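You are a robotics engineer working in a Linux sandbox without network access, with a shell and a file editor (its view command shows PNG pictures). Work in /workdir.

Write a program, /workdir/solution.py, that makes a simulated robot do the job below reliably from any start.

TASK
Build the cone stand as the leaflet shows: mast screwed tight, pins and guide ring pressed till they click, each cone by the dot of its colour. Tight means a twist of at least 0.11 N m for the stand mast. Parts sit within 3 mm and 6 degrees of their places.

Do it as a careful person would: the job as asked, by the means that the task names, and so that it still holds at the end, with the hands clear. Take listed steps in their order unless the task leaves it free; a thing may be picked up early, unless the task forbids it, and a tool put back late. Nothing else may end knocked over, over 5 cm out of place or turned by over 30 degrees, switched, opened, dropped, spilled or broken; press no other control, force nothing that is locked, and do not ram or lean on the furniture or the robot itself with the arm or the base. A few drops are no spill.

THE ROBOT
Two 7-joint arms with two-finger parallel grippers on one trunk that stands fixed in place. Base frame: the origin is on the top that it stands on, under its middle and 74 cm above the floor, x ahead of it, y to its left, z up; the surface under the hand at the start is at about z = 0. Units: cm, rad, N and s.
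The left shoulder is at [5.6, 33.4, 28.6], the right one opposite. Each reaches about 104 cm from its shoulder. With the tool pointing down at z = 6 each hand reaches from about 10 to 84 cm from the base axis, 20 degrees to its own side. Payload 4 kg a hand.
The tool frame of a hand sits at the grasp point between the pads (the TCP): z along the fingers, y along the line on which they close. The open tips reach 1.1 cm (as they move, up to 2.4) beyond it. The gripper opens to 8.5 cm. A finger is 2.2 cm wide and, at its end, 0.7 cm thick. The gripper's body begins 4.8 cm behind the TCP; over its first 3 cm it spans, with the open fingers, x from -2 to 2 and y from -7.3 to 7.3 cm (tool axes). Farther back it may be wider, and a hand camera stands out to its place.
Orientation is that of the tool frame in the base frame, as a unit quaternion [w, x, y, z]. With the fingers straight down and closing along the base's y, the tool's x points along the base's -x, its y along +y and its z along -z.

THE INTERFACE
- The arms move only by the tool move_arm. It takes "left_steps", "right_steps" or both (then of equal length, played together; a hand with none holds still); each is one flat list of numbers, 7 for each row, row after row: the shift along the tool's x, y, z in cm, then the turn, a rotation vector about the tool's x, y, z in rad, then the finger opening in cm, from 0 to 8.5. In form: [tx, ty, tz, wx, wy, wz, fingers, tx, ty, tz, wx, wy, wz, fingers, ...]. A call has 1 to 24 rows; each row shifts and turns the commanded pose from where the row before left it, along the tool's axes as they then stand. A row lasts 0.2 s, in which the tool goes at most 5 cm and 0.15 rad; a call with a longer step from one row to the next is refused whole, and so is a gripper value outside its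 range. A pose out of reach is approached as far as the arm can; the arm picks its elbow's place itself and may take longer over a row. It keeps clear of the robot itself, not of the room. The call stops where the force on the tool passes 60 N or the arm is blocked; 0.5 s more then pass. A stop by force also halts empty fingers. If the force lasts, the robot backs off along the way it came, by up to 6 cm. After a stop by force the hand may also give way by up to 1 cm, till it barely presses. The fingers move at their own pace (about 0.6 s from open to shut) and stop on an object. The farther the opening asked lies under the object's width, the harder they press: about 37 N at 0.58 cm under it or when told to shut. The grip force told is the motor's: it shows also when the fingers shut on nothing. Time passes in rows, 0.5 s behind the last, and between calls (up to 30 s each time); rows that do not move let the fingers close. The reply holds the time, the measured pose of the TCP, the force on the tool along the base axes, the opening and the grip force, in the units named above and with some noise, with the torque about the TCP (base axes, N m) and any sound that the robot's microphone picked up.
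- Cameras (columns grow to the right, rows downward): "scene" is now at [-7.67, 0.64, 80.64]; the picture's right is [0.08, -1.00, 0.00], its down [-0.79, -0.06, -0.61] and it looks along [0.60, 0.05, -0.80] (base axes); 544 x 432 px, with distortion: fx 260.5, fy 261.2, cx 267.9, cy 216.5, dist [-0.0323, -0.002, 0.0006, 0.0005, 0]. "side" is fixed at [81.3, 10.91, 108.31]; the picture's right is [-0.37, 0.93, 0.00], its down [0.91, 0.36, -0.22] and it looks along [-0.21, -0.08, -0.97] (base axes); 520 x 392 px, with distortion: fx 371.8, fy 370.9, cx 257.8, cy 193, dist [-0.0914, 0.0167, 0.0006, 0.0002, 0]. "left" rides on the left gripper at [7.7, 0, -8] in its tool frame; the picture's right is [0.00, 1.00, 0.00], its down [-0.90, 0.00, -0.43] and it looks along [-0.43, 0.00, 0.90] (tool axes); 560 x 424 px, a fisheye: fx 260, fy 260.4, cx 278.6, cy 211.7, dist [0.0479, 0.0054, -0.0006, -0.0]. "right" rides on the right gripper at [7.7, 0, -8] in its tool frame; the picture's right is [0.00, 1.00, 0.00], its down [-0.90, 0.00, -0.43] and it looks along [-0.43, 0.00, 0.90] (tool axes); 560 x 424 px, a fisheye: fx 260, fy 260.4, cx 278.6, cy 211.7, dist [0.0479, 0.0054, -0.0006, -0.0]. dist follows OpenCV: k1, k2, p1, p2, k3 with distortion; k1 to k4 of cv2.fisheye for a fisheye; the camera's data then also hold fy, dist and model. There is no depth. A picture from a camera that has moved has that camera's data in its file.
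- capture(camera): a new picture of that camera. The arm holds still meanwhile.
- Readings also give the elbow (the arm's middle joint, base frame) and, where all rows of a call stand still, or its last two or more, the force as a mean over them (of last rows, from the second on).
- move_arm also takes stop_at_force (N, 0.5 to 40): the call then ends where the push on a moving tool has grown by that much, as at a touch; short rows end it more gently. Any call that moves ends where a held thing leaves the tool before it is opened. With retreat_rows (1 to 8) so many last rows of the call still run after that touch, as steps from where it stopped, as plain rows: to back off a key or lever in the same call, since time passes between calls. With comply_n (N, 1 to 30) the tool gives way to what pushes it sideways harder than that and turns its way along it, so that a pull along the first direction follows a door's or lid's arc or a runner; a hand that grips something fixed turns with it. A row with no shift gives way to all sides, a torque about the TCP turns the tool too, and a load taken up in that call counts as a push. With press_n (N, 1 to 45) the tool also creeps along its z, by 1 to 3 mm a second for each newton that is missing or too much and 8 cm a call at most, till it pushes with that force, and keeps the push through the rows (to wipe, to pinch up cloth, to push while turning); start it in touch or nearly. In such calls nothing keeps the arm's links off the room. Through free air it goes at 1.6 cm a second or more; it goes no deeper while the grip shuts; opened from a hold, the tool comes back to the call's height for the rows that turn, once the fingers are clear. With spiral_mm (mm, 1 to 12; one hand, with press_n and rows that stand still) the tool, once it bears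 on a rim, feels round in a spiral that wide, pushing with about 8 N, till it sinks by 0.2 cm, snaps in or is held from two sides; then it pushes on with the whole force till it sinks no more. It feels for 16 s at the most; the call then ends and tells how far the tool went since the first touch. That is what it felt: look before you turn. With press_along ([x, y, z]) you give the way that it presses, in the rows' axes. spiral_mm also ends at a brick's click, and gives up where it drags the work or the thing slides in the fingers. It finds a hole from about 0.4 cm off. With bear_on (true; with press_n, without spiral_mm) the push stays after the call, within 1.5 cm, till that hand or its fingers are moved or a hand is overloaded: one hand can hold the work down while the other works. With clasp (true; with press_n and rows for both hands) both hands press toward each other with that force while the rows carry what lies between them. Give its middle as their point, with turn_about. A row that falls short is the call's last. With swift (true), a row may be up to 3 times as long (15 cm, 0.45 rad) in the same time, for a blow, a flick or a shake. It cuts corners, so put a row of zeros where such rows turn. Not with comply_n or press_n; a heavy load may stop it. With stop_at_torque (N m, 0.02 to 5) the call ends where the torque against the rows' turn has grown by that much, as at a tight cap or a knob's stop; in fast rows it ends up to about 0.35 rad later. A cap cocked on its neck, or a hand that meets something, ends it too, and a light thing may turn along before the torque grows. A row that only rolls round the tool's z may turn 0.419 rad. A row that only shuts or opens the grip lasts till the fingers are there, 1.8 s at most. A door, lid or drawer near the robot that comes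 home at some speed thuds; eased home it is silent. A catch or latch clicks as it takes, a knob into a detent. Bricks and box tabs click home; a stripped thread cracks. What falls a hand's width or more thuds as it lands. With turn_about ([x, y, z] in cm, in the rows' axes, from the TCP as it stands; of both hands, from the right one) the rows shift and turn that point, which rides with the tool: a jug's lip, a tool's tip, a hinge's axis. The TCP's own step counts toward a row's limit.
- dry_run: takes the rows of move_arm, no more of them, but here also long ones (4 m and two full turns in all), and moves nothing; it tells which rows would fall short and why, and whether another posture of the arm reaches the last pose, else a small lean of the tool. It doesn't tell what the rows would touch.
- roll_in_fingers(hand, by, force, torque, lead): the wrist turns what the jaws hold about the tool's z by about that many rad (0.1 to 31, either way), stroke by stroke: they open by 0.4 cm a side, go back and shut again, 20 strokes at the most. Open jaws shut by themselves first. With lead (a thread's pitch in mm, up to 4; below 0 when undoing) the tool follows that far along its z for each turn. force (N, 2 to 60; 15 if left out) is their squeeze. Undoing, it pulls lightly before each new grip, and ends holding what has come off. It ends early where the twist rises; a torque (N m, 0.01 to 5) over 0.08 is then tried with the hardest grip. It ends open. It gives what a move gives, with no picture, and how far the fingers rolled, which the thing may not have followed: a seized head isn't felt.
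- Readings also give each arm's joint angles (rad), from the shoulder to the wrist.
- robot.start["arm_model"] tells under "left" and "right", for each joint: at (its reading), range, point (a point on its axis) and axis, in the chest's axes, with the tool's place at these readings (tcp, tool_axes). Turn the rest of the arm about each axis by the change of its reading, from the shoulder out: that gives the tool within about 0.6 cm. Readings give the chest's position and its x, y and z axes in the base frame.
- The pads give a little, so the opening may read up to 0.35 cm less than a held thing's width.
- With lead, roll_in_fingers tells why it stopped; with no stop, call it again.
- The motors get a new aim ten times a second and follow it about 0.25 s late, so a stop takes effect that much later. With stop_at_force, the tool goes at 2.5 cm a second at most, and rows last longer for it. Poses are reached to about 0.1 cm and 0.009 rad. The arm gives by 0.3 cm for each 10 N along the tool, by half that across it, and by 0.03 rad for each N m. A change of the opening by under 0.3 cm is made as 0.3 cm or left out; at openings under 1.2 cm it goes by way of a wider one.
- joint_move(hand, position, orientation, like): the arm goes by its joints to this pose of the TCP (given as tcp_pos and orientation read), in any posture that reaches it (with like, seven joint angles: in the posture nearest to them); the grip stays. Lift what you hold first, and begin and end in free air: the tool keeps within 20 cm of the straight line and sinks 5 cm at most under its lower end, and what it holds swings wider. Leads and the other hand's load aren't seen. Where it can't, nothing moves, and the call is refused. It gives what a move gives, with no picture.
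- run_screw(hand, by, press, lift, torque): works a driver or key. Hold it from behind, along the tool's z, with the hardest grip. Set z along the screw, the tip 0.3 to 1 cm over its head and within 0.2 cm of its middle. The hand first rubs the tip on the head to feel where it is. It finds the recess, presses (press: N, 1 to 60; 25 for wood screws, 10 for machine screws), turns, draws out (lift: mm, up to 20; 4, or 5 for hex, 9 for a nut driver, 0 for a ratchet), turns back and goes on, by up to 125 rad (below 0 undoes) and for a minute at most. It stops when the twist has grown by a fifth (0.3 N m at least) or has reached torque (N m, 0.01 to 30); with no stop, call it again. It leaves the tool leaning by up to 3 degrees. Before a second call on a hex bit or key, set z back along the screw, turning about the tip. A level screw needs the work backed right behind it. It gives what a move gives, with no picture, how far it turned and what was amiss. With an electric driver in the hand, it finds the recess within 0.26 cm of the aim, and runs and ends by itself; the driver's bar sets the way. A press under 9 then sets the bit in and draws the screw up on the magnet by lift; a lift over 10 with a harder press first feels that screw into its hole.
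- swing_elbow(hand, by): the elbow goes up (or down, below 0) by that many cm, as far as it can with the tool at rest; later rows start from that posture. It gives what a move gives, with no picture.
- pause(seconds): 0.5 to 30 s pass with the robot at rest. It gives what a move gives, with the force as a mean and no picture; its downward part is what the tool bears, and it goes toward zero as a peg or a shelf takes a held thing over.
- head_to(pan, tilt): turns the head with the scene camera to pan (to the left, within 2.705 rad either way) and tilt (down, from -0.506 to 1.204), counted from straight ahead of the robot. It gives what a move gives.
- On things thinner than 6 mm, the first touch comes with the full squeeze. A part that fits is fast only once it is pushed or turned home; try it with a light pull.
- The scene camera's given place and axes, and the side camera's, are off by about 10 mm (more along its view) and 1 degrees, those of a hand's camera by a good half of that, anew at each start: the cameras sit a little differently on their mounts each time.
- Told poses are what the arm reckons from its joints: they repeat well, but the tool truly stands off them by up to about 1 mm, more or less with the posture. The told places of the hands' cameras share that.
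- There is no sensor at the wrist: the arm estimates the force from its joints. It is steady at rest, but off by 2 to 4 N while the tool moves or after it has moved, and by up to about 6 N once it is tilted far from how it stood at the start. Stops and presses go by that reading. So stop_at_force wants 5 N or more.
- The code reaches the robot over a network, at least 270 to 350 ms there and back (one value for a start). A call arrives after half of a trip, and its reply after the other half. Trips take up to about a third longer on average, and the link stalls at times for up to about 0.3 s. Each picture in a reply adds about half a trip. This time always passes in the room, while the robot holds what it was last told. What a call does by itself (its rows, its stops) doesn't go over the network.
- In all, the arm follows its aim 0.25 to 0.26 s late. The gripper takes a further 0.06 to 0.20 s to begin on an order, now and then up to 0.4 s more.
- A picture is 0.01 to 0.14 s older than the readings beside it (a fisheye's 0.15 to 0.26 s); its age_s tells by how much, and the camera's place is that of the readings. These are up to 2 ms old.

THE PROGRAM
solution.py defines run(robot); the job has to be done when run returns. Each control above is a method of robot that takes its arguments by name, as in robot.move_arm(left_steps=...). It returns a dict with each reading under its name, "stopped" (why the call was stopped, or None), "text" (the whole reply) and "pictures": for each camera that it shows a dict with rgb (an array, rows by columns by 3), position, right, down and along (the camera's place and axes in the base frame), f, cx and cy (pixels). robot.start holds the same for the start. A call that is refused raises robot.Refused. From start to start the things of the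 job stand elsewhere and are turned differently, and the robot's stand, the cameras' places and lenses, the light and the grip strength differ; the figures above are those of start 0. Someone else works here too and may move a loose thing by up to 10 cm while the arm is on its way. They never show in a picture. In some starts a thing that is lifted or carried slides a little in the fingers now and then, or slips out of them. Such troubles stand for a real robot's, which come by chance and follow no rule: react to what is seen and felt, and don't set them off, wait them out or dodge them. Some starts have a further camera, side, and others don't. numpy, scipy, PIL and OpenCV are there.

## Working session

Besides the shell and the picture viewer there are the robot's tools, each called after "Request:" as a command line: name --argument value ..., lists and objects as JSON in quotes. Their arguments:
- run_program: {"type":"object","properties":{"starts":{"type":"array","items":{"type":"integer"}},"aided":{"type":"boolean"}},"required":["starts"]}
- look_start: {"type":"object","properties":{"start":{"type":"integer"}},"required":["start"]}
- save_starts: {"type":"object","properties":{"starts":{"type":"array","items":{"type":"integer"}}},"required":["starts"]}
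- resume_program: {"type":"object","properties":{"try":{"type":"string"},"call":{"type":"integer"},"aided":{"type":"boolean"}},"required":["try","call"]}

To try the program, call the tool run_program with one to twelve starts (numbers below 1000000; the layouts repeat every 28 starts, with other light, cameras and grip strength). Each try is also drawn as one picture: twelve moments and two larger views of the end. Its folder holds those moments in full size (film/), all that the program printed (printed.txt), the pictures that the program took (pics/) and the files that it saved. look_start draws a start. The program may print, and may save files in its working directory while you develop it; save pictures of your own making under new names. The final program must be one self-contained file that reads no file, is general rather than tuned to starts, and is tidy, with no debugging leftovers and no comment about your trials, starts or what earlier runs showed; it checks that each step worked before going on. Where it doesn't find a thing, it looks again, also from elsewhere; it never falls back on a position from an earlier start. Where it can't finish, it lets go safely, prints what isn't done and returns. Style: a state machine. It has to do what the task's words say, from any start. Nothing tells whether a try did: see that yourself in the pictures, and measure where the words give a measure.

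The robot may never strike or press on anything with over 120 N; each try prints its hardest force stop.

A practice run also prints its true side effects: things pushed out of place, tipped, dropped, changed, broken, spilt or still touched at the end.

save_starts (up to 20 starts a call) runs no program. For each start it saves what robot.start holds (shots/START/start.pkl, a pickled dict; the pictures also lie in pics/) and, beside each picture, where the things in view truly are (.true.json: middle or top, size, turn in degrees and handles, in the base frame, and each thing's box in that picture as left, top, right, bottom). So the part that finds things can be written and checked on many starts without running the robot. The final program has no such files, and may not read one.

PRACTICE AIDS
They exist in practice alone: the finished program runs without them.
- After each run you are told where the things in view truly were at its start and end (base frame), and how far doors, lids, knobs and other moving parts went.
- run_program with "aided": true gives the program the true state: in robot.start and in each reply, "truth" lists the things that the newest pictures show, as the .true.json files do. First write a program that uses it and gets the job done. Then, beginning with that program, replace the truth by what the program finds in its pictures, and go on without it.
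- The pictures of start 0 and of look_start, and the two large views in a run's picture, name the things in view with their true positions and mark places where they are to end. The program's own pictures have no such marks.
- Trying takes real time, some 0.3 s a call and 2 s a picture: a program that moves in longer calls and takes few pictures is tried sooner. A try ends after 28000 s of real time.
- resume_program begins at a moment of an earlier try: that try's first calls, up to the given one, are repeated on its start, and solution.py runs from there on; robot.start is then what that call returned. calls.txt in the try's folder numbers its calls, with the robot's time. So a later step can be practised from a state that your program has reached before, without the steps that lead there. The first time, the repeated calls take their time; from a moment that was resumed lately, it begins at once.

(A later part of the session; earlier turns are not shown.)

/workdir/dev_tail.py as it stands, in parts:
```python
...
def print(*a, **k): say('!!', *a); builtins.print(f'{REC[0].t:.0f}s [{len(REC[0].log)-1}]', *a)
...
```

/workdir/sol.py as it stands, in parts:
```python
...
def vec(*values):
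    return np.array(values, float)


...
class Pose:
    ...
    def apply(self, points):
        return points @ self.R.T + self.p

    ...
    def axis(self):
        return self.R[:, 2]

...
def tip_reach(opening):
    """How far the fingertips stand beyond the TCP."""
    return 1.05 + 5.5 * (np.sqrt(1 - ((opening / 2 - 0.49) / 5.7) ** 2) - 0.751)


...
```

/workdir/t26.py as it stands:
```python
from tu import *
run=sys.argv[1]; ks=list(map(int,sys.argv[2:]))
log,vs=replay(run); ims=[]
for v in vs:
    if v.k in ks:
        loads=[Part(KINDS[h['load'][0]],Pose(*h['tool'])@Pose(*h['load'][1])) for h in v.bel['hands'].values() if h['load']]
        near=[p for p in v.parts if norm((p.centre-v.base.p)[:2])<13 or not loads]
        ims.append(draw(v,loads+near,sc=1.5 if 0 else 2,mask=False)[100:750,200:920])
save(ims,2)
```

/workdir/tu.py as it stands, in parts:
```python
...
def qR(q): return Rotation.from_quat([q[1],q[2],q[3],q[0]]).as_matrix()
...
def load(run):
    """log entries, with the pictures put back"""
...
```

View /workdir/runs/025_start114/film.png

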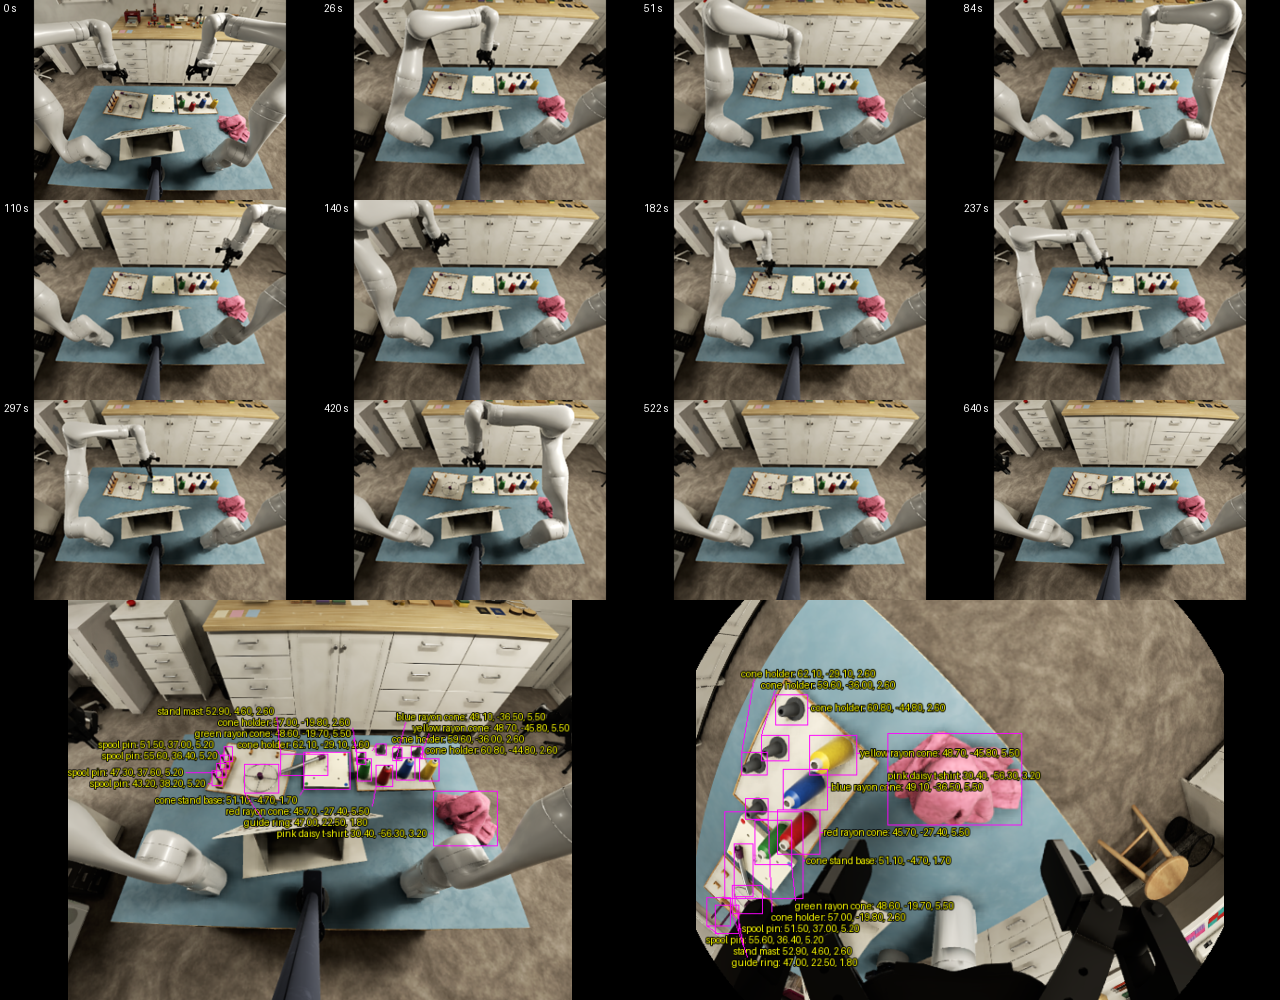

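```bash
cd /workdir; export OMP_NUM_THREADS=1 OPENBLAS_NUM_THREADS=1; sed -n 80,140p tu.py; cat src/a_geometry.py | sed -n 95,298p
```

```text
    d,V,th=start(s); hands={}; off={}
    for h in('left','right'):
        hands[h]=H(); hands[h].name=h
        off[h]=told_camera(d['pictures'][h]).p-(Pose(d[h+'_tcp_pos'],qR(d[h+'_orientation']))@CAMERA_MOUNT).p
    vs=[]
    for n,c,p in pics_of(run):
        if n and c in hands:
            v=mk(p,hands[c],8.5,off[c]); v.n=n; vs.append(v)
            if len(vs)==count: break
    return vs,hands,th
def load(run):
    """log entries, with the pictures put back"""
    log=pickle.load(open(f'runs/{run}/log.pkl','rb')); pics=[x for x in pics_of(run) if x[0]>0]
    i=0
    for e in log[1:]:
        if e[0]=='capture' and not isinstance(e[2],str):
            c=e[1]['camera']
            while pics[i][1]!=c: i+=1
            e[2]['pictures'][c]['rgb']=pics[i][2]['rgb']; e[2]['n']=pics[i][0]; i+=1
    return log
def log_views(log):
    hands={}
    for h in('left','right'): hands[h]=H(); hands[h].name=h
    vs=[]
    for k,(name,kw,r,b) in enumerate(log):
        if name=='capture' and kw['camera'] in hands:
            h=kw['camera']; bh=b['hands'][h]; pic=r['pictures'][h]; v=mk(pic,hands[h],bh['opening'],bh['offset']) if 'offset' in bh else View(pic,hands[h],Pose(bh['tool'][0],told_camera(pic).R@CAMERA_MOUNT.R.T),bh['opening']); v.k=k; v.n=r['n']; v.bel=b; v.reply=r; vs.append(v)
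    return vs,hands
def true_things(s): return start(s%28)[2]
def calibrated(run,s=None):
    s=int(run.split('start')[1]) if s is None else s
    log=load(run); vs,hands=log_views(log); th=true_things(s)
    T=[t for t in th if 'base' in t['name']][0]; base=level_pose([*T['centre'][:2],np.radians(T['yaw'])])
    for h,hd in hands.items():
        cv=[v for v in vs if v.hand is hd and v.bel['state']=='calibrate']; sg=[]
        for v in cv:
            b,sc=find_base(v,base.p,4); b=level_pose([*b.p[:2],base.yaw+wrap(b.yaw-base.yaw,np.pi/2)])
            sg.append(base_marks(v,fit_base(v,b,[])[0],[],0.4))
        hd.mount,b,e=fit_mount(cv,sg,base)
    for v in vs: v.remount(v.hand.mount)
    return log,vs,b,th
_tp=truth_parts
def cached(r):
    f=f'cache/{r}.pkl'
    if not os.path.exists(f):
        os.makedirs('cache',exist_ok=True)
        log,vs,base,th=calibrated('014_start'+r)
        pickle.dump(([(v.reply['pictures'][v.hand.name],v.hand.name,(v.hand.mount.p,v.hand.mount.R),(v.tool.p,v.tool.R),v.opening,v.bel['state']) for v in vs],(base.p,base.R),vs[-1].bel['leaflet'],th),open(f,'wb'))
    raw,base,leaf,th=pickle.load(open(f,'rb')); vs=[]
    for pic,h,m,t,op,st in raw:
        hd=H(); hd.name=h; hd.mount=Pose(*m); v=View(pic,hd,Pose(*t),op); v.state=st; vs.append(v)
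    base=Pose(*base); aim=lambda v: v.tool.apply(CAMERA_MOUNT.p+34*vec(-0.3,0,0.954))
    cal=[v for v in vs if v.state=='calibrate']; sv=sorted([v for v in vs if v.state=='survey'],key=lambda v:norm(aim(v)-base.p))
    return cal,sv,base,Pose(*leaf),truth_parts(th)
KINDS={k.name:k for k in KIT}
def replay(run):
    log=load(run); vs,hands=log_views(log)
    for v in vs:
        v.hand.mount=Pose(*log[-1][3]['hands'][v.hand.name]['mount']); v.remount(v.hand.mount); v.state=v.bel['state']
        v.base=v.bel['base'] and Pose(*v.bel['base']); v.parts=[Part(KINDS[n],Pose(*p)) for n,p,s in v.bel['parts']]
        l=v.bel['hands'][v.hand.name]['load']; v.load=l and Part(KINDS[l[0]],v.tool@Pose(*l[1]))
    def axis(self):
        return self.R[:, 2]

    @property
    def tilt(self):
        return np.arccos(np.clip(self.R[2, 2], -1, 1))

    @property
    def yaw(self):
        return bearing(self.R[:, 0])


def slanting(point, direction, tilt):
    """A pose whose axis is tilted toward this compass direction, with its y axis level."""
    return Pose(point, turn(direction * Z) @ turn(tilt * Y))


# ---------------------------------------------------------------------------- the kit

class Solid:
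    """One evenly coloured piece of a part, given by its (height, radius) profile."""

    def __init__(self, look, *profile):
        self.look = look
        self.h, self.r = np.array(profile, float).T
        self.middle = (self.h[0] + self.h[-1]) / 2
        heights = np.linspace(self.h[0], self.h[-1], 9)[1:-1]
        ring = self.radius(heights)[:, None, None] * heading(angles(5))
        self.skin = (self.r[:, None, None] * heading(angles(12)) + self.h[:, None, None] * Z).reshape(-1, 3)
        self.inside = (0.75 * ring + heights[:, None, None] * Z).reshape(-1, 3)
        self.around = (ring + 0.6 * unit(ring) + heights[:, None, None] * Z).reshape(-1, 3)

    def radius(self, h):
        return np.interp(h, self.h, self.r, left=-1.0, right=-1.0)

    def crossed(self, eye, points, beyond=False, skin=0.02):
        """Whether the sight lines to these points (and on beyond them) pass through it."""
        ray = unit(points - eye)
        flat = np.maximum(ray[:, 0] ** 2 + ray[:, 1] ** 2, 1e-9)
        nearest = -(ray[:, :2] @ eye[:2]) / flat
        miss = eye[:2] @ eye[:2] - flat * nearest ** 2
        half = np.sqrt(np.maximum(self.r.max() ** 2 - miss, 0) / flat)
        rise = np.where(abs(ray[:, 2]) < 1e-6, 1e-6, ray[:, 2])
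        ends = np.sort((self.h[[0, -1]] + [skin, -skin] - eye[2]) / rise[:, None], 1)
        first = np.maximum(np.maximum(nearest - half, ends[:, 0]), 0)
        last = np.minimum(nearest + half, ends[:, 1])
        if not beyond:
            last = np.minimum(last, norm(points - eye) - 0.1)
        steps = first[:, None] + (last - first)[:, None] * np.linspace(0, 1, 40)
        q = eye + steps[..., None] * ray[:, None]
        return (last > first) & (norm(q[..., :2]) < self.radius(q[..., 2]) - skin).any(1)

    def outline(self, eye, spacing):
        """Points of the silhouette seen from eye, with its tangents and outward directions."""
        rows = []
        for h, r in zip(self.h, self.r):
            out = heading(angles(int(np.clip(2 * np.pi * r / spacing, 12, 64))))
            rows.append((r * out + h * Z, np.cross(Z, out), out))
        for h0, h1, r0, r1 in zip(self.h, self.h[1:], self.r, self.r[1:]):
            slope = (r1 - r0) / (h1 - h0)
            cosine = (r0 + slope * (eye[2] - h0)) / (norm(eye[:2]) + 1e-9)
            if h1 - h0 > 0.25 and abs(cosine) < 1:
                h = np.linspace(h0, h1, int(np.clip((h1 - h0) / spacing, 1, 30)) + 2)[1:-1, None]
                for side in (-1, 1):
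                    out = heading(bearing(eye) + side * np.arccos(cosine)) + 0 * h
                    rows.append(((r0 + slope * (h - h0)) * out + h * Z, Z + slope * out, out))
        points, tangents, outward = (np.vstack(column) for column in zip(*rows))
        keep = ~self.crossed(eye, points, beyond=True, skin=0.015)
        return points[keep], tangents[keep], outward[keep]


class Kind:
    """A sort of part: its pieces (the first is the one searched for) and how it is held."""

    def __init__(self, name, solids, grip_height, opening, lying):
        self.name, self.solids = name, solids
        self.grip_height = grip_height      # where the middle of the pads goes
        self.grip_width = self.width(grip_height)
        self.opening = opening              # of the fingers on their way to it
        self.lying = lying                  # on its side: height of the origin, rise of the axis
        self.length = max(solid.h[-1] for solid in solids)
        self.rims = vec(*[(0, side * self.radius(h), h) for h in np.linspace(0.02, 0.98, 12) * self.length
                          for side in (-1, 1)])
        self.skin = np.vstack([solid.skin for solid in solids])
        self.balls = np.array([ball for h in np.arange(0.28, self.length, 0.7) for ball in self.balls_at(h)])

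    def radius(self, h):
        return np.max([solid.radius(h) for solid in self.solids], 0)

    def width(self, height):
        """What the fingers close to with the middle of the pads at this height."""
        return 2 * self.radius(height + np.linspace(-1.5, 1.5, 7)).max()

    def balls_at(self, h):
        """Balls (x, y, z, radius) that fill the part at this height."""
        radius = max(self.radius(h), self.radius(h + 0.4))
        size = min(radius, max(0.7, min(h, self.length - h) + 0.4))
        if size > radius - 0.45:
            return [(0, 0, min(h, self.length + 0.3 - radius), radius)]
        return [(*((radius - size) * out + h * Z), size) for out in heading(angles(8))]


def cone_kind(colour):
    thread = Solid(colour, (0.3, 2.33), (8.45, 1.74), (9.0, 1.0))
    core = Solid("steel", (9.0, 0.93), (9.99, 0.87))
    bore = Solid("shade", (9.99, 0.59), (10.0, 0.59))
    foot = Solid(None, (0.0, 2.42), (0.3, 2.42))
    return Kind(colour + " cone", [thread, core, bore, foot], 8.3, 6.2, (2.42, -0.07))


COLOURS = ("red", "yellow", "green", "blue")
MAST = Kind("mast", [Solid("purple", (16.9, 1.1), (19.9, 1.1)),
                     Solid("steel", (0.0, 0.8), (16.9, 0.8)),
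                     Solid("steel", (19.9, 0.4), (21.2, 0.4))], 18.2, 4.6, (0.8, 0.018))
PIN = Kind("pin", [Solid("purple", (0.0, 0.22), (0.12, 0.33), (1.2, 0.33), (1.201, 0.8), (1.5, 0.8),
                         (1.501, 0.4), (8.5, 0.4), (8.8, 0.22))], 3.85, 2.6, (0.87, -0.056))
HOLDER = Kind("holder", [Solid("dark", (0.3, 1.32), (4.05, 0.95), (4.2, 0.82)),
                         Solid("steel", (0.0, 2.2), (0.3, 2.2))], 3.7, 4.4, (2.1, -0.32))
RING = Kind("guide ring", [Solid("purple", (0.0, 1.08), (2.5, 1.08), (2.7, 0.92))], 2.6, 4.4, None)
CONES = {colour: cone_kind(colour) for colour in COLOURS}
TAPERED = (HOLDER, *CONES.values())         # these may tip in the fingers
KIT = {MAST: 1, PIN: 4, HOLDER: 4, **{cone: 1 for cone in CONES.values()}, RING: 1}

RING_RADIUS, WIRE_RADIUS = 7.05, 0.2
HOOP, SPOKES = heading(angles(48)), np.repeat(heading(angles(4)), 8, 0)
WIRES = WIRE_RADIUS * Z + np.vstack([RING_RADIUS * HOOP, SPOKES * np.tile(np.linspace(2, 6.3, 8), 4)[:, None]])
RING.rims = WIRES[1::2]
RING.skin = np.vstack([RING.skin, WIRES])
RING.balls = np.vstack([RING.balls, np.c_[RING.rims, np.full(len(RING.rims), 0.4)]])

BASE_HALF, BASE_TOP = 9.0, 1.8
CORNERS = vec([1, 1, 0], [-1, 1, 0], [-1, -1, 0], [1, -1, 0])
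HOLES, HOLE_RADIUS = 5.0 * CORNERS + BASE_TOP * Z, 0.38
DOTS, DOT_RADIUS = 7.9 * CORNERS + BASE_TOP * Z, 0.74
TRAY_FLOOR, PIN_IN_RACK, CRADLE_AXIS = 0.45, 0.8, 2.1

# The leaflet's stand is a wedge; its sheet leans back from the front edge.
LEAFLET = vec(*[(x, y, z) for x in (-21, 21) for y, z in ((-9.65, 0), (5.2, 26.5), (9.65, 0))])


class Part:
    def __init__(self, kind, pose):
        self.kind, self.pose = kind, pose
        self.slot = None                    # set once it is built in

    @property
    def centre(self):
        return self.pose.at(self.kind.length / 2)

    @property
    def balls(self):
        return np.c_[self.pose.apply(self.kind.balls[:, :3]), self.kind.balls[:, 3]]

    @property
    def top(self):
        return self.pose.apply(self.kind.skin)[:, 2].max()

    @property
    def bottom(self):
        return self.pose.apply(self.kind.skin)[:, 2].min()

    @property
    def upright(self):
        return self.pose.tilt < 0.5


# ---------------------------------------------------------------------------- the gripper

CAMERA_MOUNT = Pose((7.687, 0.0, -7.995), np.array([[0.0, -0.9026, -0.4305],
                                                    [1.0, 0.0, 0.0],
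                                                    [0.0, -0.4305, 0.9026]]))
PAD_LENGTH = 3.75


def tip_reach(opening):
    """How far the fingertips stand beyond the TCP."""
    return 1.05 + 5.5 * (np.sqrt(1 - ((opening / 2 - 0.49) / 5.7) ** 2) - 0.751)


def gripper_hulls(opening):
    """Convex pieces of the gripper that its own camera sees, as corners in the tool frame."""
    y, tip = opening / 2, tip_reach(opening)
    sections = [(1.2, [(y - 0.05, tip + 0.1), (y + 0.8, tip + 0.1), (y + 1.55, tip - 0.6),
                       (y + 1.55, tip - 4.2), (y - 0.05, tip - 4.2)]),
                (1.45, [(y + 0.6, tip - 3.5), (y + 3.0, tip - 3.7), (7.2, -6.0), (6.4, -8.8),
                        (y + 1.0, tip - 5.0)]),
                (2.05, [(y + 0.05, tip - 4.0), (y + 1.6, tip - 4.0), (2.2, -7.5), (0.5, -7.0)]),
                (2.05, [(0.0, -4.6), (2.2, -4.5), (4.4, -8.0), (0.0, -8.0)])]
    return [vec(*[(x, side * a, b) for a, b in section for x in (-half, half)])
            for half, section in sections for side in (-1, 1)]


def gripper_balls(opening):
    """Balls (x, y, z, radius) that fill the gripper, its camera and the wrist, in the tool frame."""
    y, tip, outer = opening / 2, tip_reach(opening), 4.9 + 0.1 * opening
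    side = [(x, y + 0.42, tip - 0.48, 0.48) for x in (-0.68, 0, 0.68)]
    side += [(x, y + 0.72, tip - back, 0.78) for x in (-0.4, 0.4) for back in (1.4, 2.4, 3.4)]
    side += [(0, y + 1.7, tip - 4.9, 1.6), (0, (y + 1.7 + outer) / 2, tip / 2 - 5.5, 1.7),
             (0, outer, -6.2, 1.7), (0, 4.2, -8.2, 2.0), (0, 2.0, -7.6, 2.3),
             (6.5, 3.0, -15.3, 1.9), (4.0, 3.2, -15.3, 1.8)]
    middle = [(0, 0, -6.9, 2.2), (-3.9, 0, -9, 2.0), (-3.9, 0, -11, 2.0), (8.3, 0, -9.7, 2.1),
              (5.5, 0, -11, 1.8), (6.5, 0, -15.3, 1.9), (0, 0, -27, 5.3), (0, 0, -31, 6.0)]
    middle += [(0, 0, -back, 3.95) for back in (11.5, 14, 17, 20, 23)]
    return np.vstack([side, np.array(side) * [1, -1, 1, 1], middle])
```

```bash
cd /workdir; export OMP_NUM_THREADS=1 OPENBLAS_NUM_THREADS=1; cat > t60.py <<'EOF'
from tu import *
log=pickle.load(open('runs/025_start114/log.pkl','rb'))
for k in list(range(146,152))+list(range(181,188))+list(range(252,260)):
    name,kw,r,b=log[k]
    if isinstance(r,str): continue
    p=Pose(r['left_tcp_pos'],qR(r['left_orientation'])); op=r['left_opening']
    tips=p.apply(vec(*[(x,y*op/2,tip_reach(op)) for x in(-1.1,1.1) for y in (-1,1)]))
    print(k,name,b['state'],{a:v for a,v in kw.items() if 'steps' not in a},p.p.round(2),'axis',p.axis.round(2),'y',p.R[:,1].round(2),'op',op,'tips z',tips[:,2].round(2),r['left_contact_force'],r['left_grasp_force'],str(r['stopped'])[:40])
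    if 'truth' in r: print([t for t in (r['truth'] if isinstance(r['truth'],list) else r['truth']['things']) if 'mast' in t['name']])
EOF
python3 t60.py; python3 t26.py 025_start114 146 181 141 139
```

```text
Traceback (most recent call last):
  File "/workdir/t60.py", line 6, in <module>
    p=Pose(r['left_tcp_pos'],qR(r['left_orientation'])); op=r['left_opening']
           ~^^^^^^^^^^^^^^^^
KeyError: 'left_tcp_pos'
```

View /workdir/v.png

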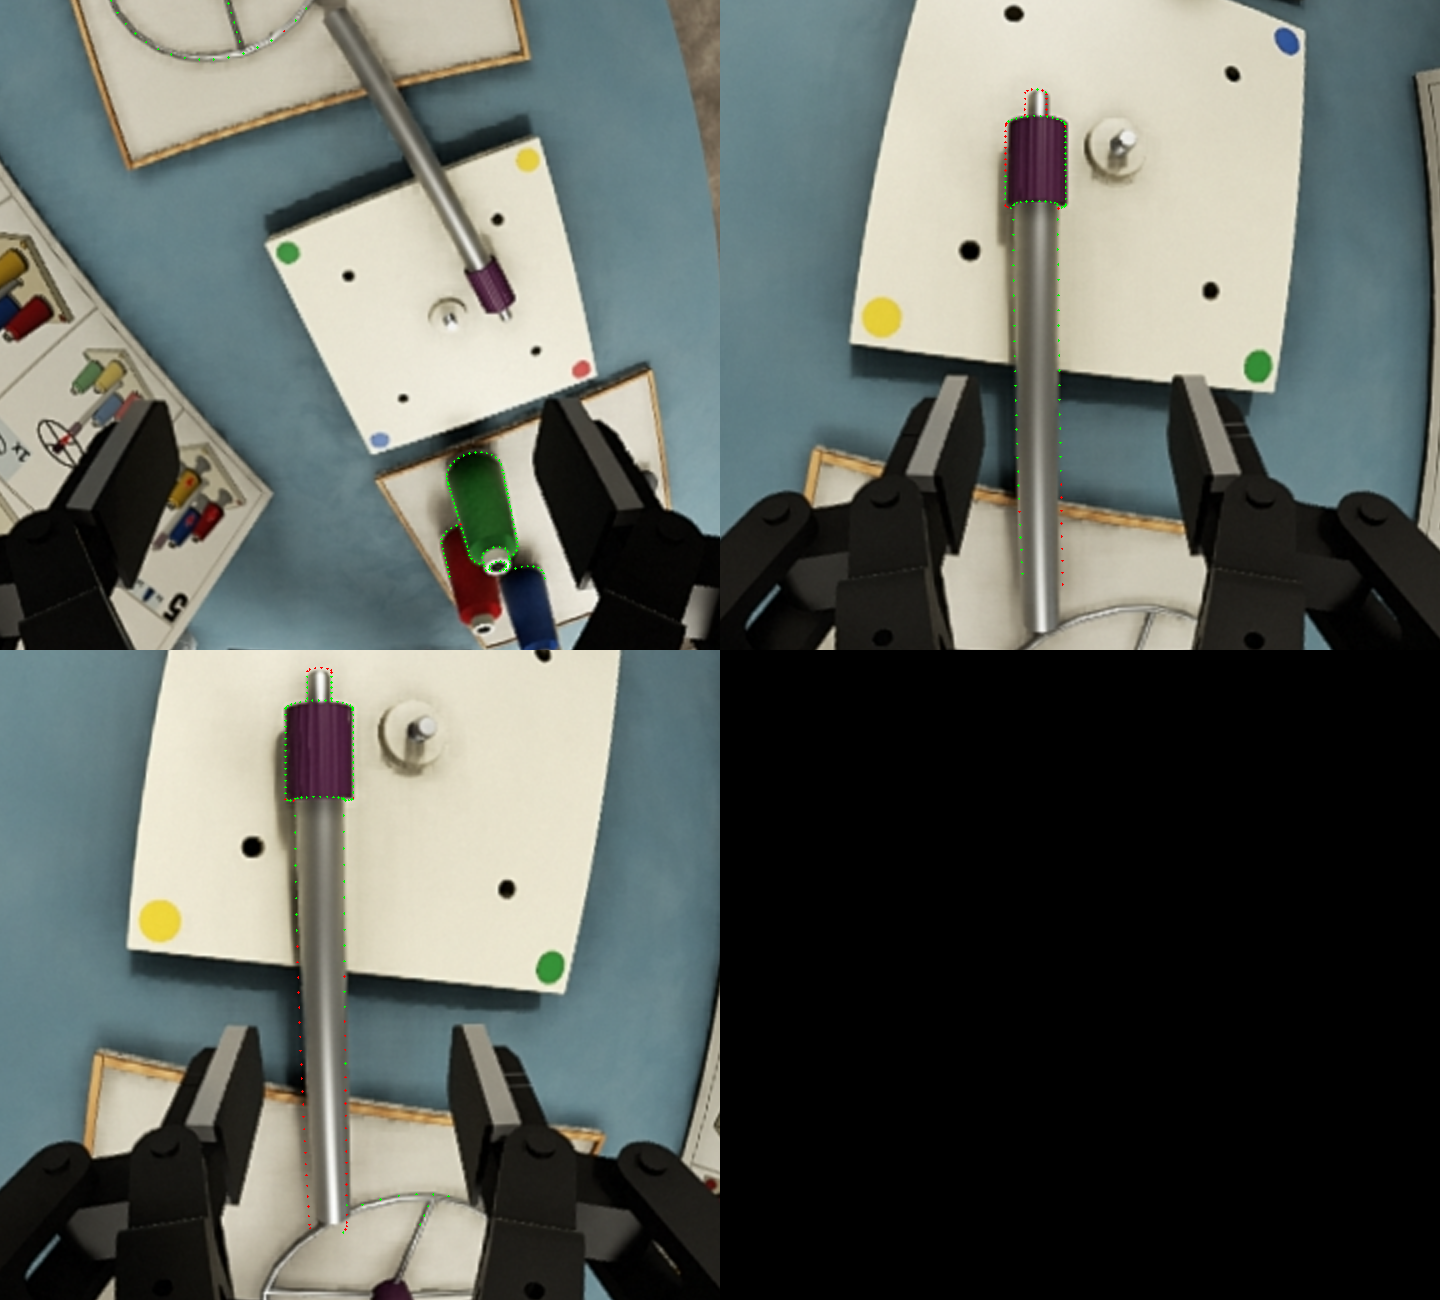

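```bash
cd /workdir; export OMP_NUM_THREADS=1 OPENBLAS_NUM_THREADS=1; sed -i "s/if isinstance(r,str): continue/if isinstance(r,str) or 'left_tcp_pos' not in r: continue/" t60.py; python3 t60.py | cut -c1-260
```

```text
147 move_arm grasp {} [53.75  5.31 11.12] axis [-0.17 -0.41 -0.89] y [-0.96 -0.12  0.24] op 4.59 tips z [ 8.24  9.35  9.07 10.18] [-0.3, 0.9, 1.3] 0.0 None
[{'name': 'stand mast', 'centre': [53.2, 4.7, 2.6], 'size': [2.2, 2.2, 21.2], 'yaw': -171.0, 'tilt': 87, 'foot_top_z': [0.5, 4.6]}]
148 move_arm grasp {'stop_at_force': 9} [53.74  5.27  5.36] axis [-0.17 -0.41 -0.89] y [-0.96 -0.12  0.24] op 4.59 tips z [2.48 3.59 3.31 4.42] [0.4, 0.8, 1.1] 0.2 None
[{'name': 'stand mast', 'centre': [53.2, 4.7, 2.6], 'size': [2.2, 2.2, 21.2], 'yaw': -171.0, 'tilt': 87, 'foot_top_z': [0.5, 4.6]}]
149 move_arm grasp {} [53.78  5.28  5.17] axis [-0.17 -0.41 -0.89] y [-0.96 -0.12  0.24] op 4.59 tips z [2.29 3.4  3.12 4.23] [-0.2, 0.9, 1.1] 0.0 None
[{'name': 'stand mast', 'centre': [53.2, 4.7, 2.6], 'size': [2.2, 2.2, 21.2], 'yaw': -171.0, 'tilt': 87, 'foot_top_z': [0.5, 4.6]}]
150 move_arm grasp {} [54.04  5.4   5.72] axis [-0.17 -0.42 -0.89] y [-0.96 -0.13  0.24] op 0.0 tips z [3.16 3.16 3.99 3.99] [0.4, 0.7, 1.8] 36.7 stopped in row 2 (left hand): the held t
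[{'name': 'stand mast', 'centre': [53.2, 4.7, 2.5], 'size': [2.2, 2.2, 21.2], 'yaw': -167.0, 'tilt': 83, 'foot_top_z': [-0.2, 5.3]}]
151 move_arm recover {'stop_at_force': 12} [54.82  7.47 10.14] axis [-0.17 -0.42 -0.89] y [-0.96 -0.13  0.24] op 0.0 tips z [7.58 7.58 8.41 8.41] [0.1, -0.2, -0.7] 37.0 None
[{'name': 'stand mast', 'centre': [53.2, 4.7, 2.6], 'size': [2.2, 2.2, 21.2], 'yaw': -169.0, 'tilt': 87, 'foot_top_z': [0.5, 4.6]}]
182 move_arm grasp {} [53.74  5.23 11.03] axis [-0.2  -0.24 -0.95] y [-0.96 -0.15  0.24] op 4.59 tips z [8.23 9.34 8.66 9.77] [0.1, 1.7, -0.2] 0.1 None
[{'name': 'stand mast', 'centre': [53.2, 4.7, 2.6], 'size': [2.2, 2.2, 21.2], 'yaw': -169.0, 'tilt': 87, 'foot_top_z': [0.5, 4.6]}]
183 move_arm grasp {'stop_at_force': 9} [53.66  5.28  5.21] axis [-0.2  -0.24 -0.95] y [-0.96 -0.15  0.24] op 4.59 tips z [2.41 3.52 2.84 3.95] [-0.5, 0.7, 1.5] 0.0 None
[{'name': 'stand mast', 'centre': [53.2, 4.7, 2.6], 'size': [2.2, 2.2, 21.2], 'yaw': -169.0, 'tilt': 87, 'foot_top_z': [0.5, 4.6]}]
184 move_arm grasp {} [53.8   5.27  5.12] axis [-0.2  -0.24 -0.95] y [-0.96 -0.15  0.24] op 4.59 tips z [2.32 3.43 2.75 3.86] [-0.5, 0.1, 1.7] 0.1 None
[{'name': 'stand mast', 'centre': [53.2, 4.7, 2.6], 'size': [2.2, 2.2, 21.2], 'yaw': -169.0, 'tilt': 87, 'foot_top_z': [0.5, 4.6]}]
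185 move_arm grasp {} [53.71  5.27  5.12] axis [-0.2  -0.24 -0.95] y [-0.96 -0.15  0.24] op 4.59 tips z [2.32 3.43 2.75 3.86] [-0.5, 0.8, 2.1] 0.1 None
[{'name': 'stand mast', 'centre': [53.2, 4.7, 2.6], 'size': [2.2, 2.2, 21.2], 'yaw': -169.0, 'tilt': 87, 'foot_top_z': [0.5, 4.6]}]
186 move_arm grasp {} [53.92  5.32  5.58] axis [-0.2  -0.24 -0.95] y [-0.96 -0.15  0.24] op 0.0 tips z [3.08 3.08 3.51 3.51] [1.0, 2.9, 8.4] 37.7 None
[{'name': 'stand mast', 'centre': [53.1, 4.7, 2.5], 'size': [2.2, 2.2, 21.2], 'yaw': -164.0, 'tilt': 83, 'foot_top_z': [-0.2, 5.3]}]
187 move_arm recover {'stop_at_force': 12} [54.76  6.45  9.83] axis [-0.21 -0.24 -0.95] y [-0.96 -0.15  0.25] op 0.0 tips z [7.34 7.34 7.77 7.77] [-0.5, 0.9, -0.5] 37.6 None
[{'name': 'stand mast', 'centre': [53.1, 4.7, 2.6], 'size': [2.2, 2.2, 21.2], 'yaw': -166.0, 'tilt': 87, 'foot_top_z': [0.6, 4.6]}]
253 move_arm grasp {} [53.47  5.37 11.11] axis [-0.11 -0.44 -0.89] y [-0.93 -0.28  0.25] op 4.59 tips z [ 8.22  9.37  9.04 10.19] [-0.1, 0.2, 1.2] 0.1 None
[{'name': 'stand mast', 'centre': [53.0, 4.6, 2.6], 'size': [2.2, 2.2, 21.2], 'yaw': -161.0, 'tilt': 87, 'foot_top_z': [0.6, 4.6]}]
254 move_arm grasp {'stop_at_force': 9} [53.5   5.36  5.38] axis [-0.11 -0.44 -0.89] y [-0.93 -0.28  0.25] op 4.59 tips z [2.49 3.64 3.31 4.46] [0.1, 0.4, 1.3] 0.0 None
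[{'name': 'stand mast', 'centre': [53.0, 4.6, 2.6], 'size': [2.2, 2.2, 21.2], 'yaw': -161.0, 'tilt': 87, 'foot_top_z': [0.6, 4.6]}]
255 move_arm grasp {} [53.53  5.35  5.17] axis [-0.11 -0.44 -0.89] y [-0.93 -0.28  0.25] op 4.59 tips z [2.28 3.43 3.1  4.25] [-0.1, 0.7, 0.9] 0.0 None
[{'name': 'stand mast', 'centre': [53.0, 4.6, 2.6], 'size': [2.2, 2.2, 21.2], 'yaw': -161.0, 'tilt': 87, 'foot_top_z': [0.6, 4.6]}]
256 move_arm grasp {} [53.46  5.35  5.13] axis [-0.11 -0.44 -0.89] y [-0.93 -0.28  0.25] op 4.59 tips z [2.24 3.39 3.06 4.21] [0.4, 0.9, 1.1] 0.1 None
[{'name': 'stand mast', 'centre': [53.0, 4.6, 2.6], 'size': [2.2, 2.2, 21.2], 'yaw': -161.0, 'tilt': 87, 'foot_top_z': [0.6, 4.6]}]
257 move_arm grasp {} [53.5   5.34  5.19] axis [-0.11 -0.44 -0.89] y [-0.93 -0.28  0.25] op 1.43 tips z [2.44 2.8  3.27 3.63] [0.1, 0.7, 2.9] 46.4 None
[{'name': 'stand mast', 'centre': [53.0, 4.6, 2.6], 'size': [2.2, 2.2, 21.2], 'yaw': -161.0, 'tilt': 87, 'foot_top_z': [0.5, 4.7]}]
258 move_arm grasp {} [53.47  5.38  7.18] axis [-0.11 -0.44 -0.89] y [-0.93 -0.28  0.25] op 0.0 tips z [4.63 4.63 5.46 5.46] [-0.3, 1.0, -1.4] 37.8 stopped in row 3 (left hand): the held t
[{'name': 'stand mast', 'centre': [52.8, 4.6, 2.6], 'size': [2.2, 2.2, 21.2], 'yaw': -159.0, 'tilt': 87, 'foot_top_z': [0.5, 4.7]}]
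259 move_arm recover {'stop_at_force': 12} [54.06  7.55 11.71] axis [-0.11 -0.44 -0.89] y [-0.93 -0.28  0.25] op 0.0 tips z [9.16 9.16 9.99 9.99] [-0.8, 0.6, -0.4] 37.5 None
[{'name': 'stand mast', 'centre': [52.8, 4.6, 2.6], 'size': [2.2, 2.2, 21.2], 'yaw': -159.0, 'tilt': 87, 'foot_top_z': [0.5, 4.7]}]
```

```bash
cd /workdir; cat src/c_search.py
```

```text
# ---------------------------------------------------------------------------- searching

def evidence(views, look, points):
    """How well each set of points (last but one axis) fits the material, over views with their masks."""
    total, count = 0.0, 0.3 * points.shape[-2]
    for view, mask in views:
        image = np.dstack([view.look(look) * mask, 255 * mask])
        weight = np.minimum(0.16 / view.pixel_size(points), 1) ** 2 / 255
        sums = (view.read(image, view.project(points)) * weight[..., None]).sum(-2)
        total, count = total + sums[..., 0], count + sums[..., 1]
    return total / count


def attitudes(kind, astray):
    """The ways a part may rest, as groups of poses over the origin that share their height."""
    if kind is MAST:
        standing, lying = ([TRAY_FLOOR, 2.6], [kind.lying]) if astray else ([], [(CRADLE_AXIS, 0.0)])
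    elif not astray:
        standing, lying = [PIN_IN_RACK if kind is PIN else TRAY_FLOOR], []
    elif kind is RING:
        standing, lying = [BASE_TOP], []
    else:
        rises = [kind.lying[1], 0.25] if kind is HOLDER else [kind.lying[1]]
        standing, lying = [BASE_TOP], [(kind.lying[0] + level, rise) for level in (0.2, BASE_TOP) for rise in rises]
    spins = angles(72)[:18] if kind is RING else [0.0]
    return ([[Pose(height * Z, turn(spin * Z)) for spin in spins] for height in standing]
            + [[slanting(height * Z, yaw, np.pi / 2 - rise) for yaw in angles(int(7 * kind.length))]
               for height, rise in lying])


def seeds(views, look, height, limit):
    """Places at this height that have the material's colour in most views, the clearest first."""
    points = [np.zeros((0, 3))]
    for view, mask in views:
        rows, columns = np.nonzero((view.look(look) * mask)[::2, ::2] > 127)
        rays = view.rays(2.0 * np.c_[columns, rows])
        rays = rays[rays[:, 2] < -0.3]
        points.append(view.camera.p + rays * (height - view.camera.p[2]) / rays[:, 2:])
    points = np.unique(np.round(np.vstack(points) / 0.35), axis=0) * [0.35, 0.35, 0] + height * Z
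    points = points[(points[:, 0] > 0) & (norm(points) < 100)]
    scores = evidence(views, look, points[:, None])
    order = np.argsort(-scores)[:limit]
    return points[order[scores[order] > 0.3]]


def guesses(views, kind, astray, known):
    """Rough poses of parts of this kind other than the known ones, the likeliest first."""
    solid, found = kind.solids[0], []
    bodies = [part.pose.apply(piece.skin) for part in known for piece in part.kind.solids]
    views = [(view, view.without(bodies)) for view in views]
    for group in attitudes(kind, astray):
        centres = seeds(views, solid.look, group[0].at(solid.middle)[2], 6000)
        for part in known:
            centres = centres[(cdist(centres, part.balls[:, :3]) - part.balls[:, 3]).min(1) > 0.3]
        if len(group) > 1:
            centres = centres[::1 + len(centres) * len(group) // 12000]
        turns = np.array([pose.R for pose in group])

        def probe(look, points):
            offsets = (points - solid.middle * Z) @ turns.transpose(0, 2, 1)
            batches = np.array_split(centres, 1 + len(centres) * offsets.size // 300000)
            return np.vstack([evidence(views, look, batch[:, None, None] + offsets) for batch in batches])

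        scores = probe(solid.look, solid.inside) - 0.6 * probe(solid.look, solid.around)
        if len(group) > 1:
            scores = scores * (0.3 + 2 * probe("edge", kind.rims))
        for i in np.flatnonzero(scores.max(1, initial=0) > (0.16 if len(group) > 1 else 0.08)):
            R = turns[scores[i].argmax()]
            found.append((scores[i].max(), centres[i], Pose(centres[i] - solid.middle * R[:, 2], R)))
    kept = []
    for _, centre, pose in sorted(found, key=lambda entry: -entry[0]):
        if all(norm(centre - other) > solid.r.max() + 0.8 or abs(tilt - pose.tilt) > 0.4 for other, tilt in kept):
            kept.append((centre, pose.tilt))
            yield pose


def fit_resting(views, part, others, slack):
    """Refits a loose part that may be off by about slack; also gives the share of matching outline."""
    kind, pose = part.kind, part.pose
    height = slack / 2 if len(views) > 1 else 0.03
    yaw = 0.1 if kind is RING else 1e-3 if part.upright else slack / kind.length
    veers = [0] if part.upright else vec(0, -1, 1, -2, 2) * yaw
    if not part.upright and len(views) > 1 and kind is not MAST:
        veers = np.r_[veers, veers[:3] + np.pi]
    pivot = pose.at(kind.solids[0].middle)
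    spread = vec(slack, slack, height, 1e-3, 1e-3, yaw)
    plumb = pose.turned(swing(pose.axis, Z), pivot) if part.upright else pose
    part, share = max((fit_part(views, kind, plumb.turned(veer * Z, pivot), others, spread) for veer in veers),
                      key=lambda fit: fit[1])
    rivals = [fit_part(views, kind, pose, others, spread)] if norm(pose.axis - plumb.axis) > 0.01 else []
    if len(views) > 1 and 0.25 < share < 0.7:
        rivals.append(fit_part(views, kind, part.pose, others, spread + [0, 0, 0, 0.08, 0.08, 0]))
    best = max([(part, share), *(fit for fit in rivals if fit[1] > share + 0.12)], key=lambda fit: fit[1])
    if kind is PIN and len(views) > 1 and not part.upright:
        reverse = best[0].pose.turned(np.pi * unit(np.cross(Z, best[0].pose.axis)), best[0].centre)
        best = max(best, fit_part(views, kind, reverse, others, spread), key=lambda fit: fit[1])
    return best


def fit_held(views, part, tool, others):
    """Refits a part in the fingers. Gives the part, the matching share, and whether it has slid."""
    kind, pivot = part.kind, tool.at(0.5)
    spread = vec(0.15, 0.015, 0.2, 0.004, 0.02, 0.03 if kind is RING else 1e-3)
    swivels = vec(-2, -1, 0, 1, 2) * (0.02 if kind is PIN else 0.4 / norm(part.pose.p - pivot))
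    firm = spread * (1 if len(views) > 1 else vec(0.1, 0.5, 0.3, 0.3, 0.1, 1))
    best = first = fit_part(views, kind, part.pose, others, firm, tool.R)
    slides = [(along * part.pose.axis, 0 * Z) for along in (-1.2, -0.8, -0.4, 0.4)]
    slides += [(across * tool.R[:, 0], 0 * Z) for across in (-0.35, 0.35)]
    slides += [(0 * Z, angle * tool.R[:, 1]) for angle in swivels]
    if kind in TAPERED and len(views) > 1:
        slides += [(0 * Z, angle * tool.R[:, 0]) for angle in (-0.1, 0.1)]
        spread[[1, 3]] = 0.05, 0.03
    for gain in (0.1, 0.03, 0.03):
        starts = [best[0].pose.turned(rotvec, pivot).shifted(shift) for shift, rotvec in slides]
        rival = max((fit_part(views, kind, start, others, spread, tool.R) for start in starts),
                    key=lambda fit: fit[1])
        if rival[1] < best[1] + gain:
            break
        best = rival
    return *best, best is not first


def presence(views, part, others):
    """In how many views a part's place can be seen, and how well its colour fills that place."""
    seen, fill = np.array([filling(view, part, others) for view in views]).T
    seen = ramp(seen, 0.2, 0.8) * [view.pixel_size(part.centre) < 0.24 for view in views]
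    return seen.sum(), fill @ seen / max(seen.sum(), 1e-9)


def facing_views(views, part, others, count=5):
    """The views that show a part best."""
    worth = [filling(view, part, others)[0] / view.pixel_size(part.centre) for view in views]
    return [views[i] for i in np.argsort(worth)[::-1][:count] if worth[i] > 0.3 * max(worth)]


def confirmed(views, part, others):
    """How well the views bear a part out (zero if they don't), and the part at its refitted pose."""
    views = facing_views(views, part, others)
    if len(views) < 2 or presence(views, part, others)[1] < 0.2:
        return 0.0, part
    for _ in range(4):
        before = part.centre
        part, share = fit_resting(views, part, others, 0.5)
        if share < 0.4 or norm(part.centre - before) < 0.15:
            break
    seen, fill = presence(views, part, others)
    plausible = seen > 1.3 and fill > 0.45 and share > 0.55 and part.bottom > -0.7
    return plausible * share * np.sqrt(fill), part


def missing(kind, parts):
    return KIT[kind] - sum(part.kind is kind for part in parts)


def find_parts(views, known, allowed):
    """Adds the parts of the kit that are missing from known, as far as the views show them."""
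    parts = list(known)
    for astray, kind in itertools.product((False, True), (*CONES.values(), RING, MAST, PIN, HOLDER)):
        wanted, trials = missing(kind, parts), []
        poses = (pose for pose in guesses(views, kind, astray, parts) if allowed(pose.p))
        for pose in itertools.islice(poses, wanted and wanted + 8):
            quality, part = confirmed(views, Part(kind, pose), parts)
            trials = distinct(trials + [(quality, part)], parts)[:wanted]
            if len(trials) == wanted and trials[-1][0] > 0.68:
                break
        parts += [part for _, part in trials]
    return parts


def distinct(trials, known):
    """The confirmed trials that get in the way of no known part and of no better trial, the best first."""
    kept = []
    for quality, part in sorted(trials, key=lambda trial: -trial[0]):
        if quality and not any(overlap(part, other) for other in known + [trial[1] for trial in kept]):
            kept.append((quality, part))
    return kept


def overlap(part, other):
    return (cdist(part.balls[:, :3], other.balls[:, :3])
            < 0.6 * (part.balls[:, 3:] + other.balls[:, 3]) - 0.2).any()


def best_place(score, xs, ys, yaws):
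    """The best level pose on a grid, refined, and its score. score rates many places at one turn."""
    def ranked(xs, ys, yaws):
        places = np.stack(np.meshgrid(xs, ys, 0), -1).reshape(-1, 1, 3)
        scores = np.array([score(places, turn(yaw * Z)) for yaw in yaws])
        return sorted(zip(scores.max(1), *places[scores.argmax(1), 0, :2].T, yaws), reverse=True)

    steps = np.outer([1.33 * (xs[1] - xs[0]), 1.33 * (ys[1] - ys[0]), 0.67 * (yaws[1] - yaws[0])],
                     np.linspace(-1, 1, 11))
    best, *place = max(ranked(*(vec(*rough[1:])[:, None] + steps))[0] for rough in ranked(xs, ys, yaws)[:10])
    return level_pose(place), best


def find_leaflet(view, base):
    """The pose of the leaflet's stand, from its outline against the bare table, and its score."""
    sheet = vec(*[(x, -9.65 + 14.85 * t, 26.5 * t) for x in (-19.5, -10, 0, 10, 19.5) for t in (0.04, 0.5, 0.96)],
                *[(x, y, 0) for x in (-19.5, 0, 19.5) for y in (0, 8.2)])
    beside = vec(*[(x, -9.65 + 14.85 * t, 26.5 * t) for x in (-23, 23) for t in (0, 0.5, 1)],
                 *[(x, y, 0) for x in (-23, 23) for y in (0, 9)],
                 *[(x, y, 0) for x in (-20, -10, 0, 10, 20) for y in (-11.5, 11.5)])

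    def score(places, R):
        inner, outer = view.project(places + sheet @ R.T), view.project(places + beside @ R.T)
        return ((view.shows(inner) - view.like("table", inner)).mean(1) ** 3
                * view.like("table", outer).mean(1) * (norm(places[:, 0] - base.p) > 20))

    return best_place(score, np.arange(4, 70, 1.5), np.arange(-55, 55, 1.5), angles(60))


def find_stand(views, base, colours, built):
    """The base's pose near its last one, from the colours of its dots and of the parts that it carries."""
    marks = [(colour, dot + 0.45 * CORNERS) for colour, dot in zip(colours, DOTS)]
    marks += [(solid.look, base.local(part.pose.apply(solid.inside[::9])))
              for part in built if part.kind not in (PIN, HOLDER) for solid in part.kind.solids[:1]]
    masked = [(view, view.usable) for view in views]

    def score(places, R):
        return sum(evidence(masked, look, places + points @ R.T) for look, points in marks)

    steps = np.arange(-12, 12.1, 0.8)
    return best_place(score, base.p[0] + steps, base.p[1] + steps, base.yaw + np.arange(-0.8, 0.81, 0.08))[0]
```

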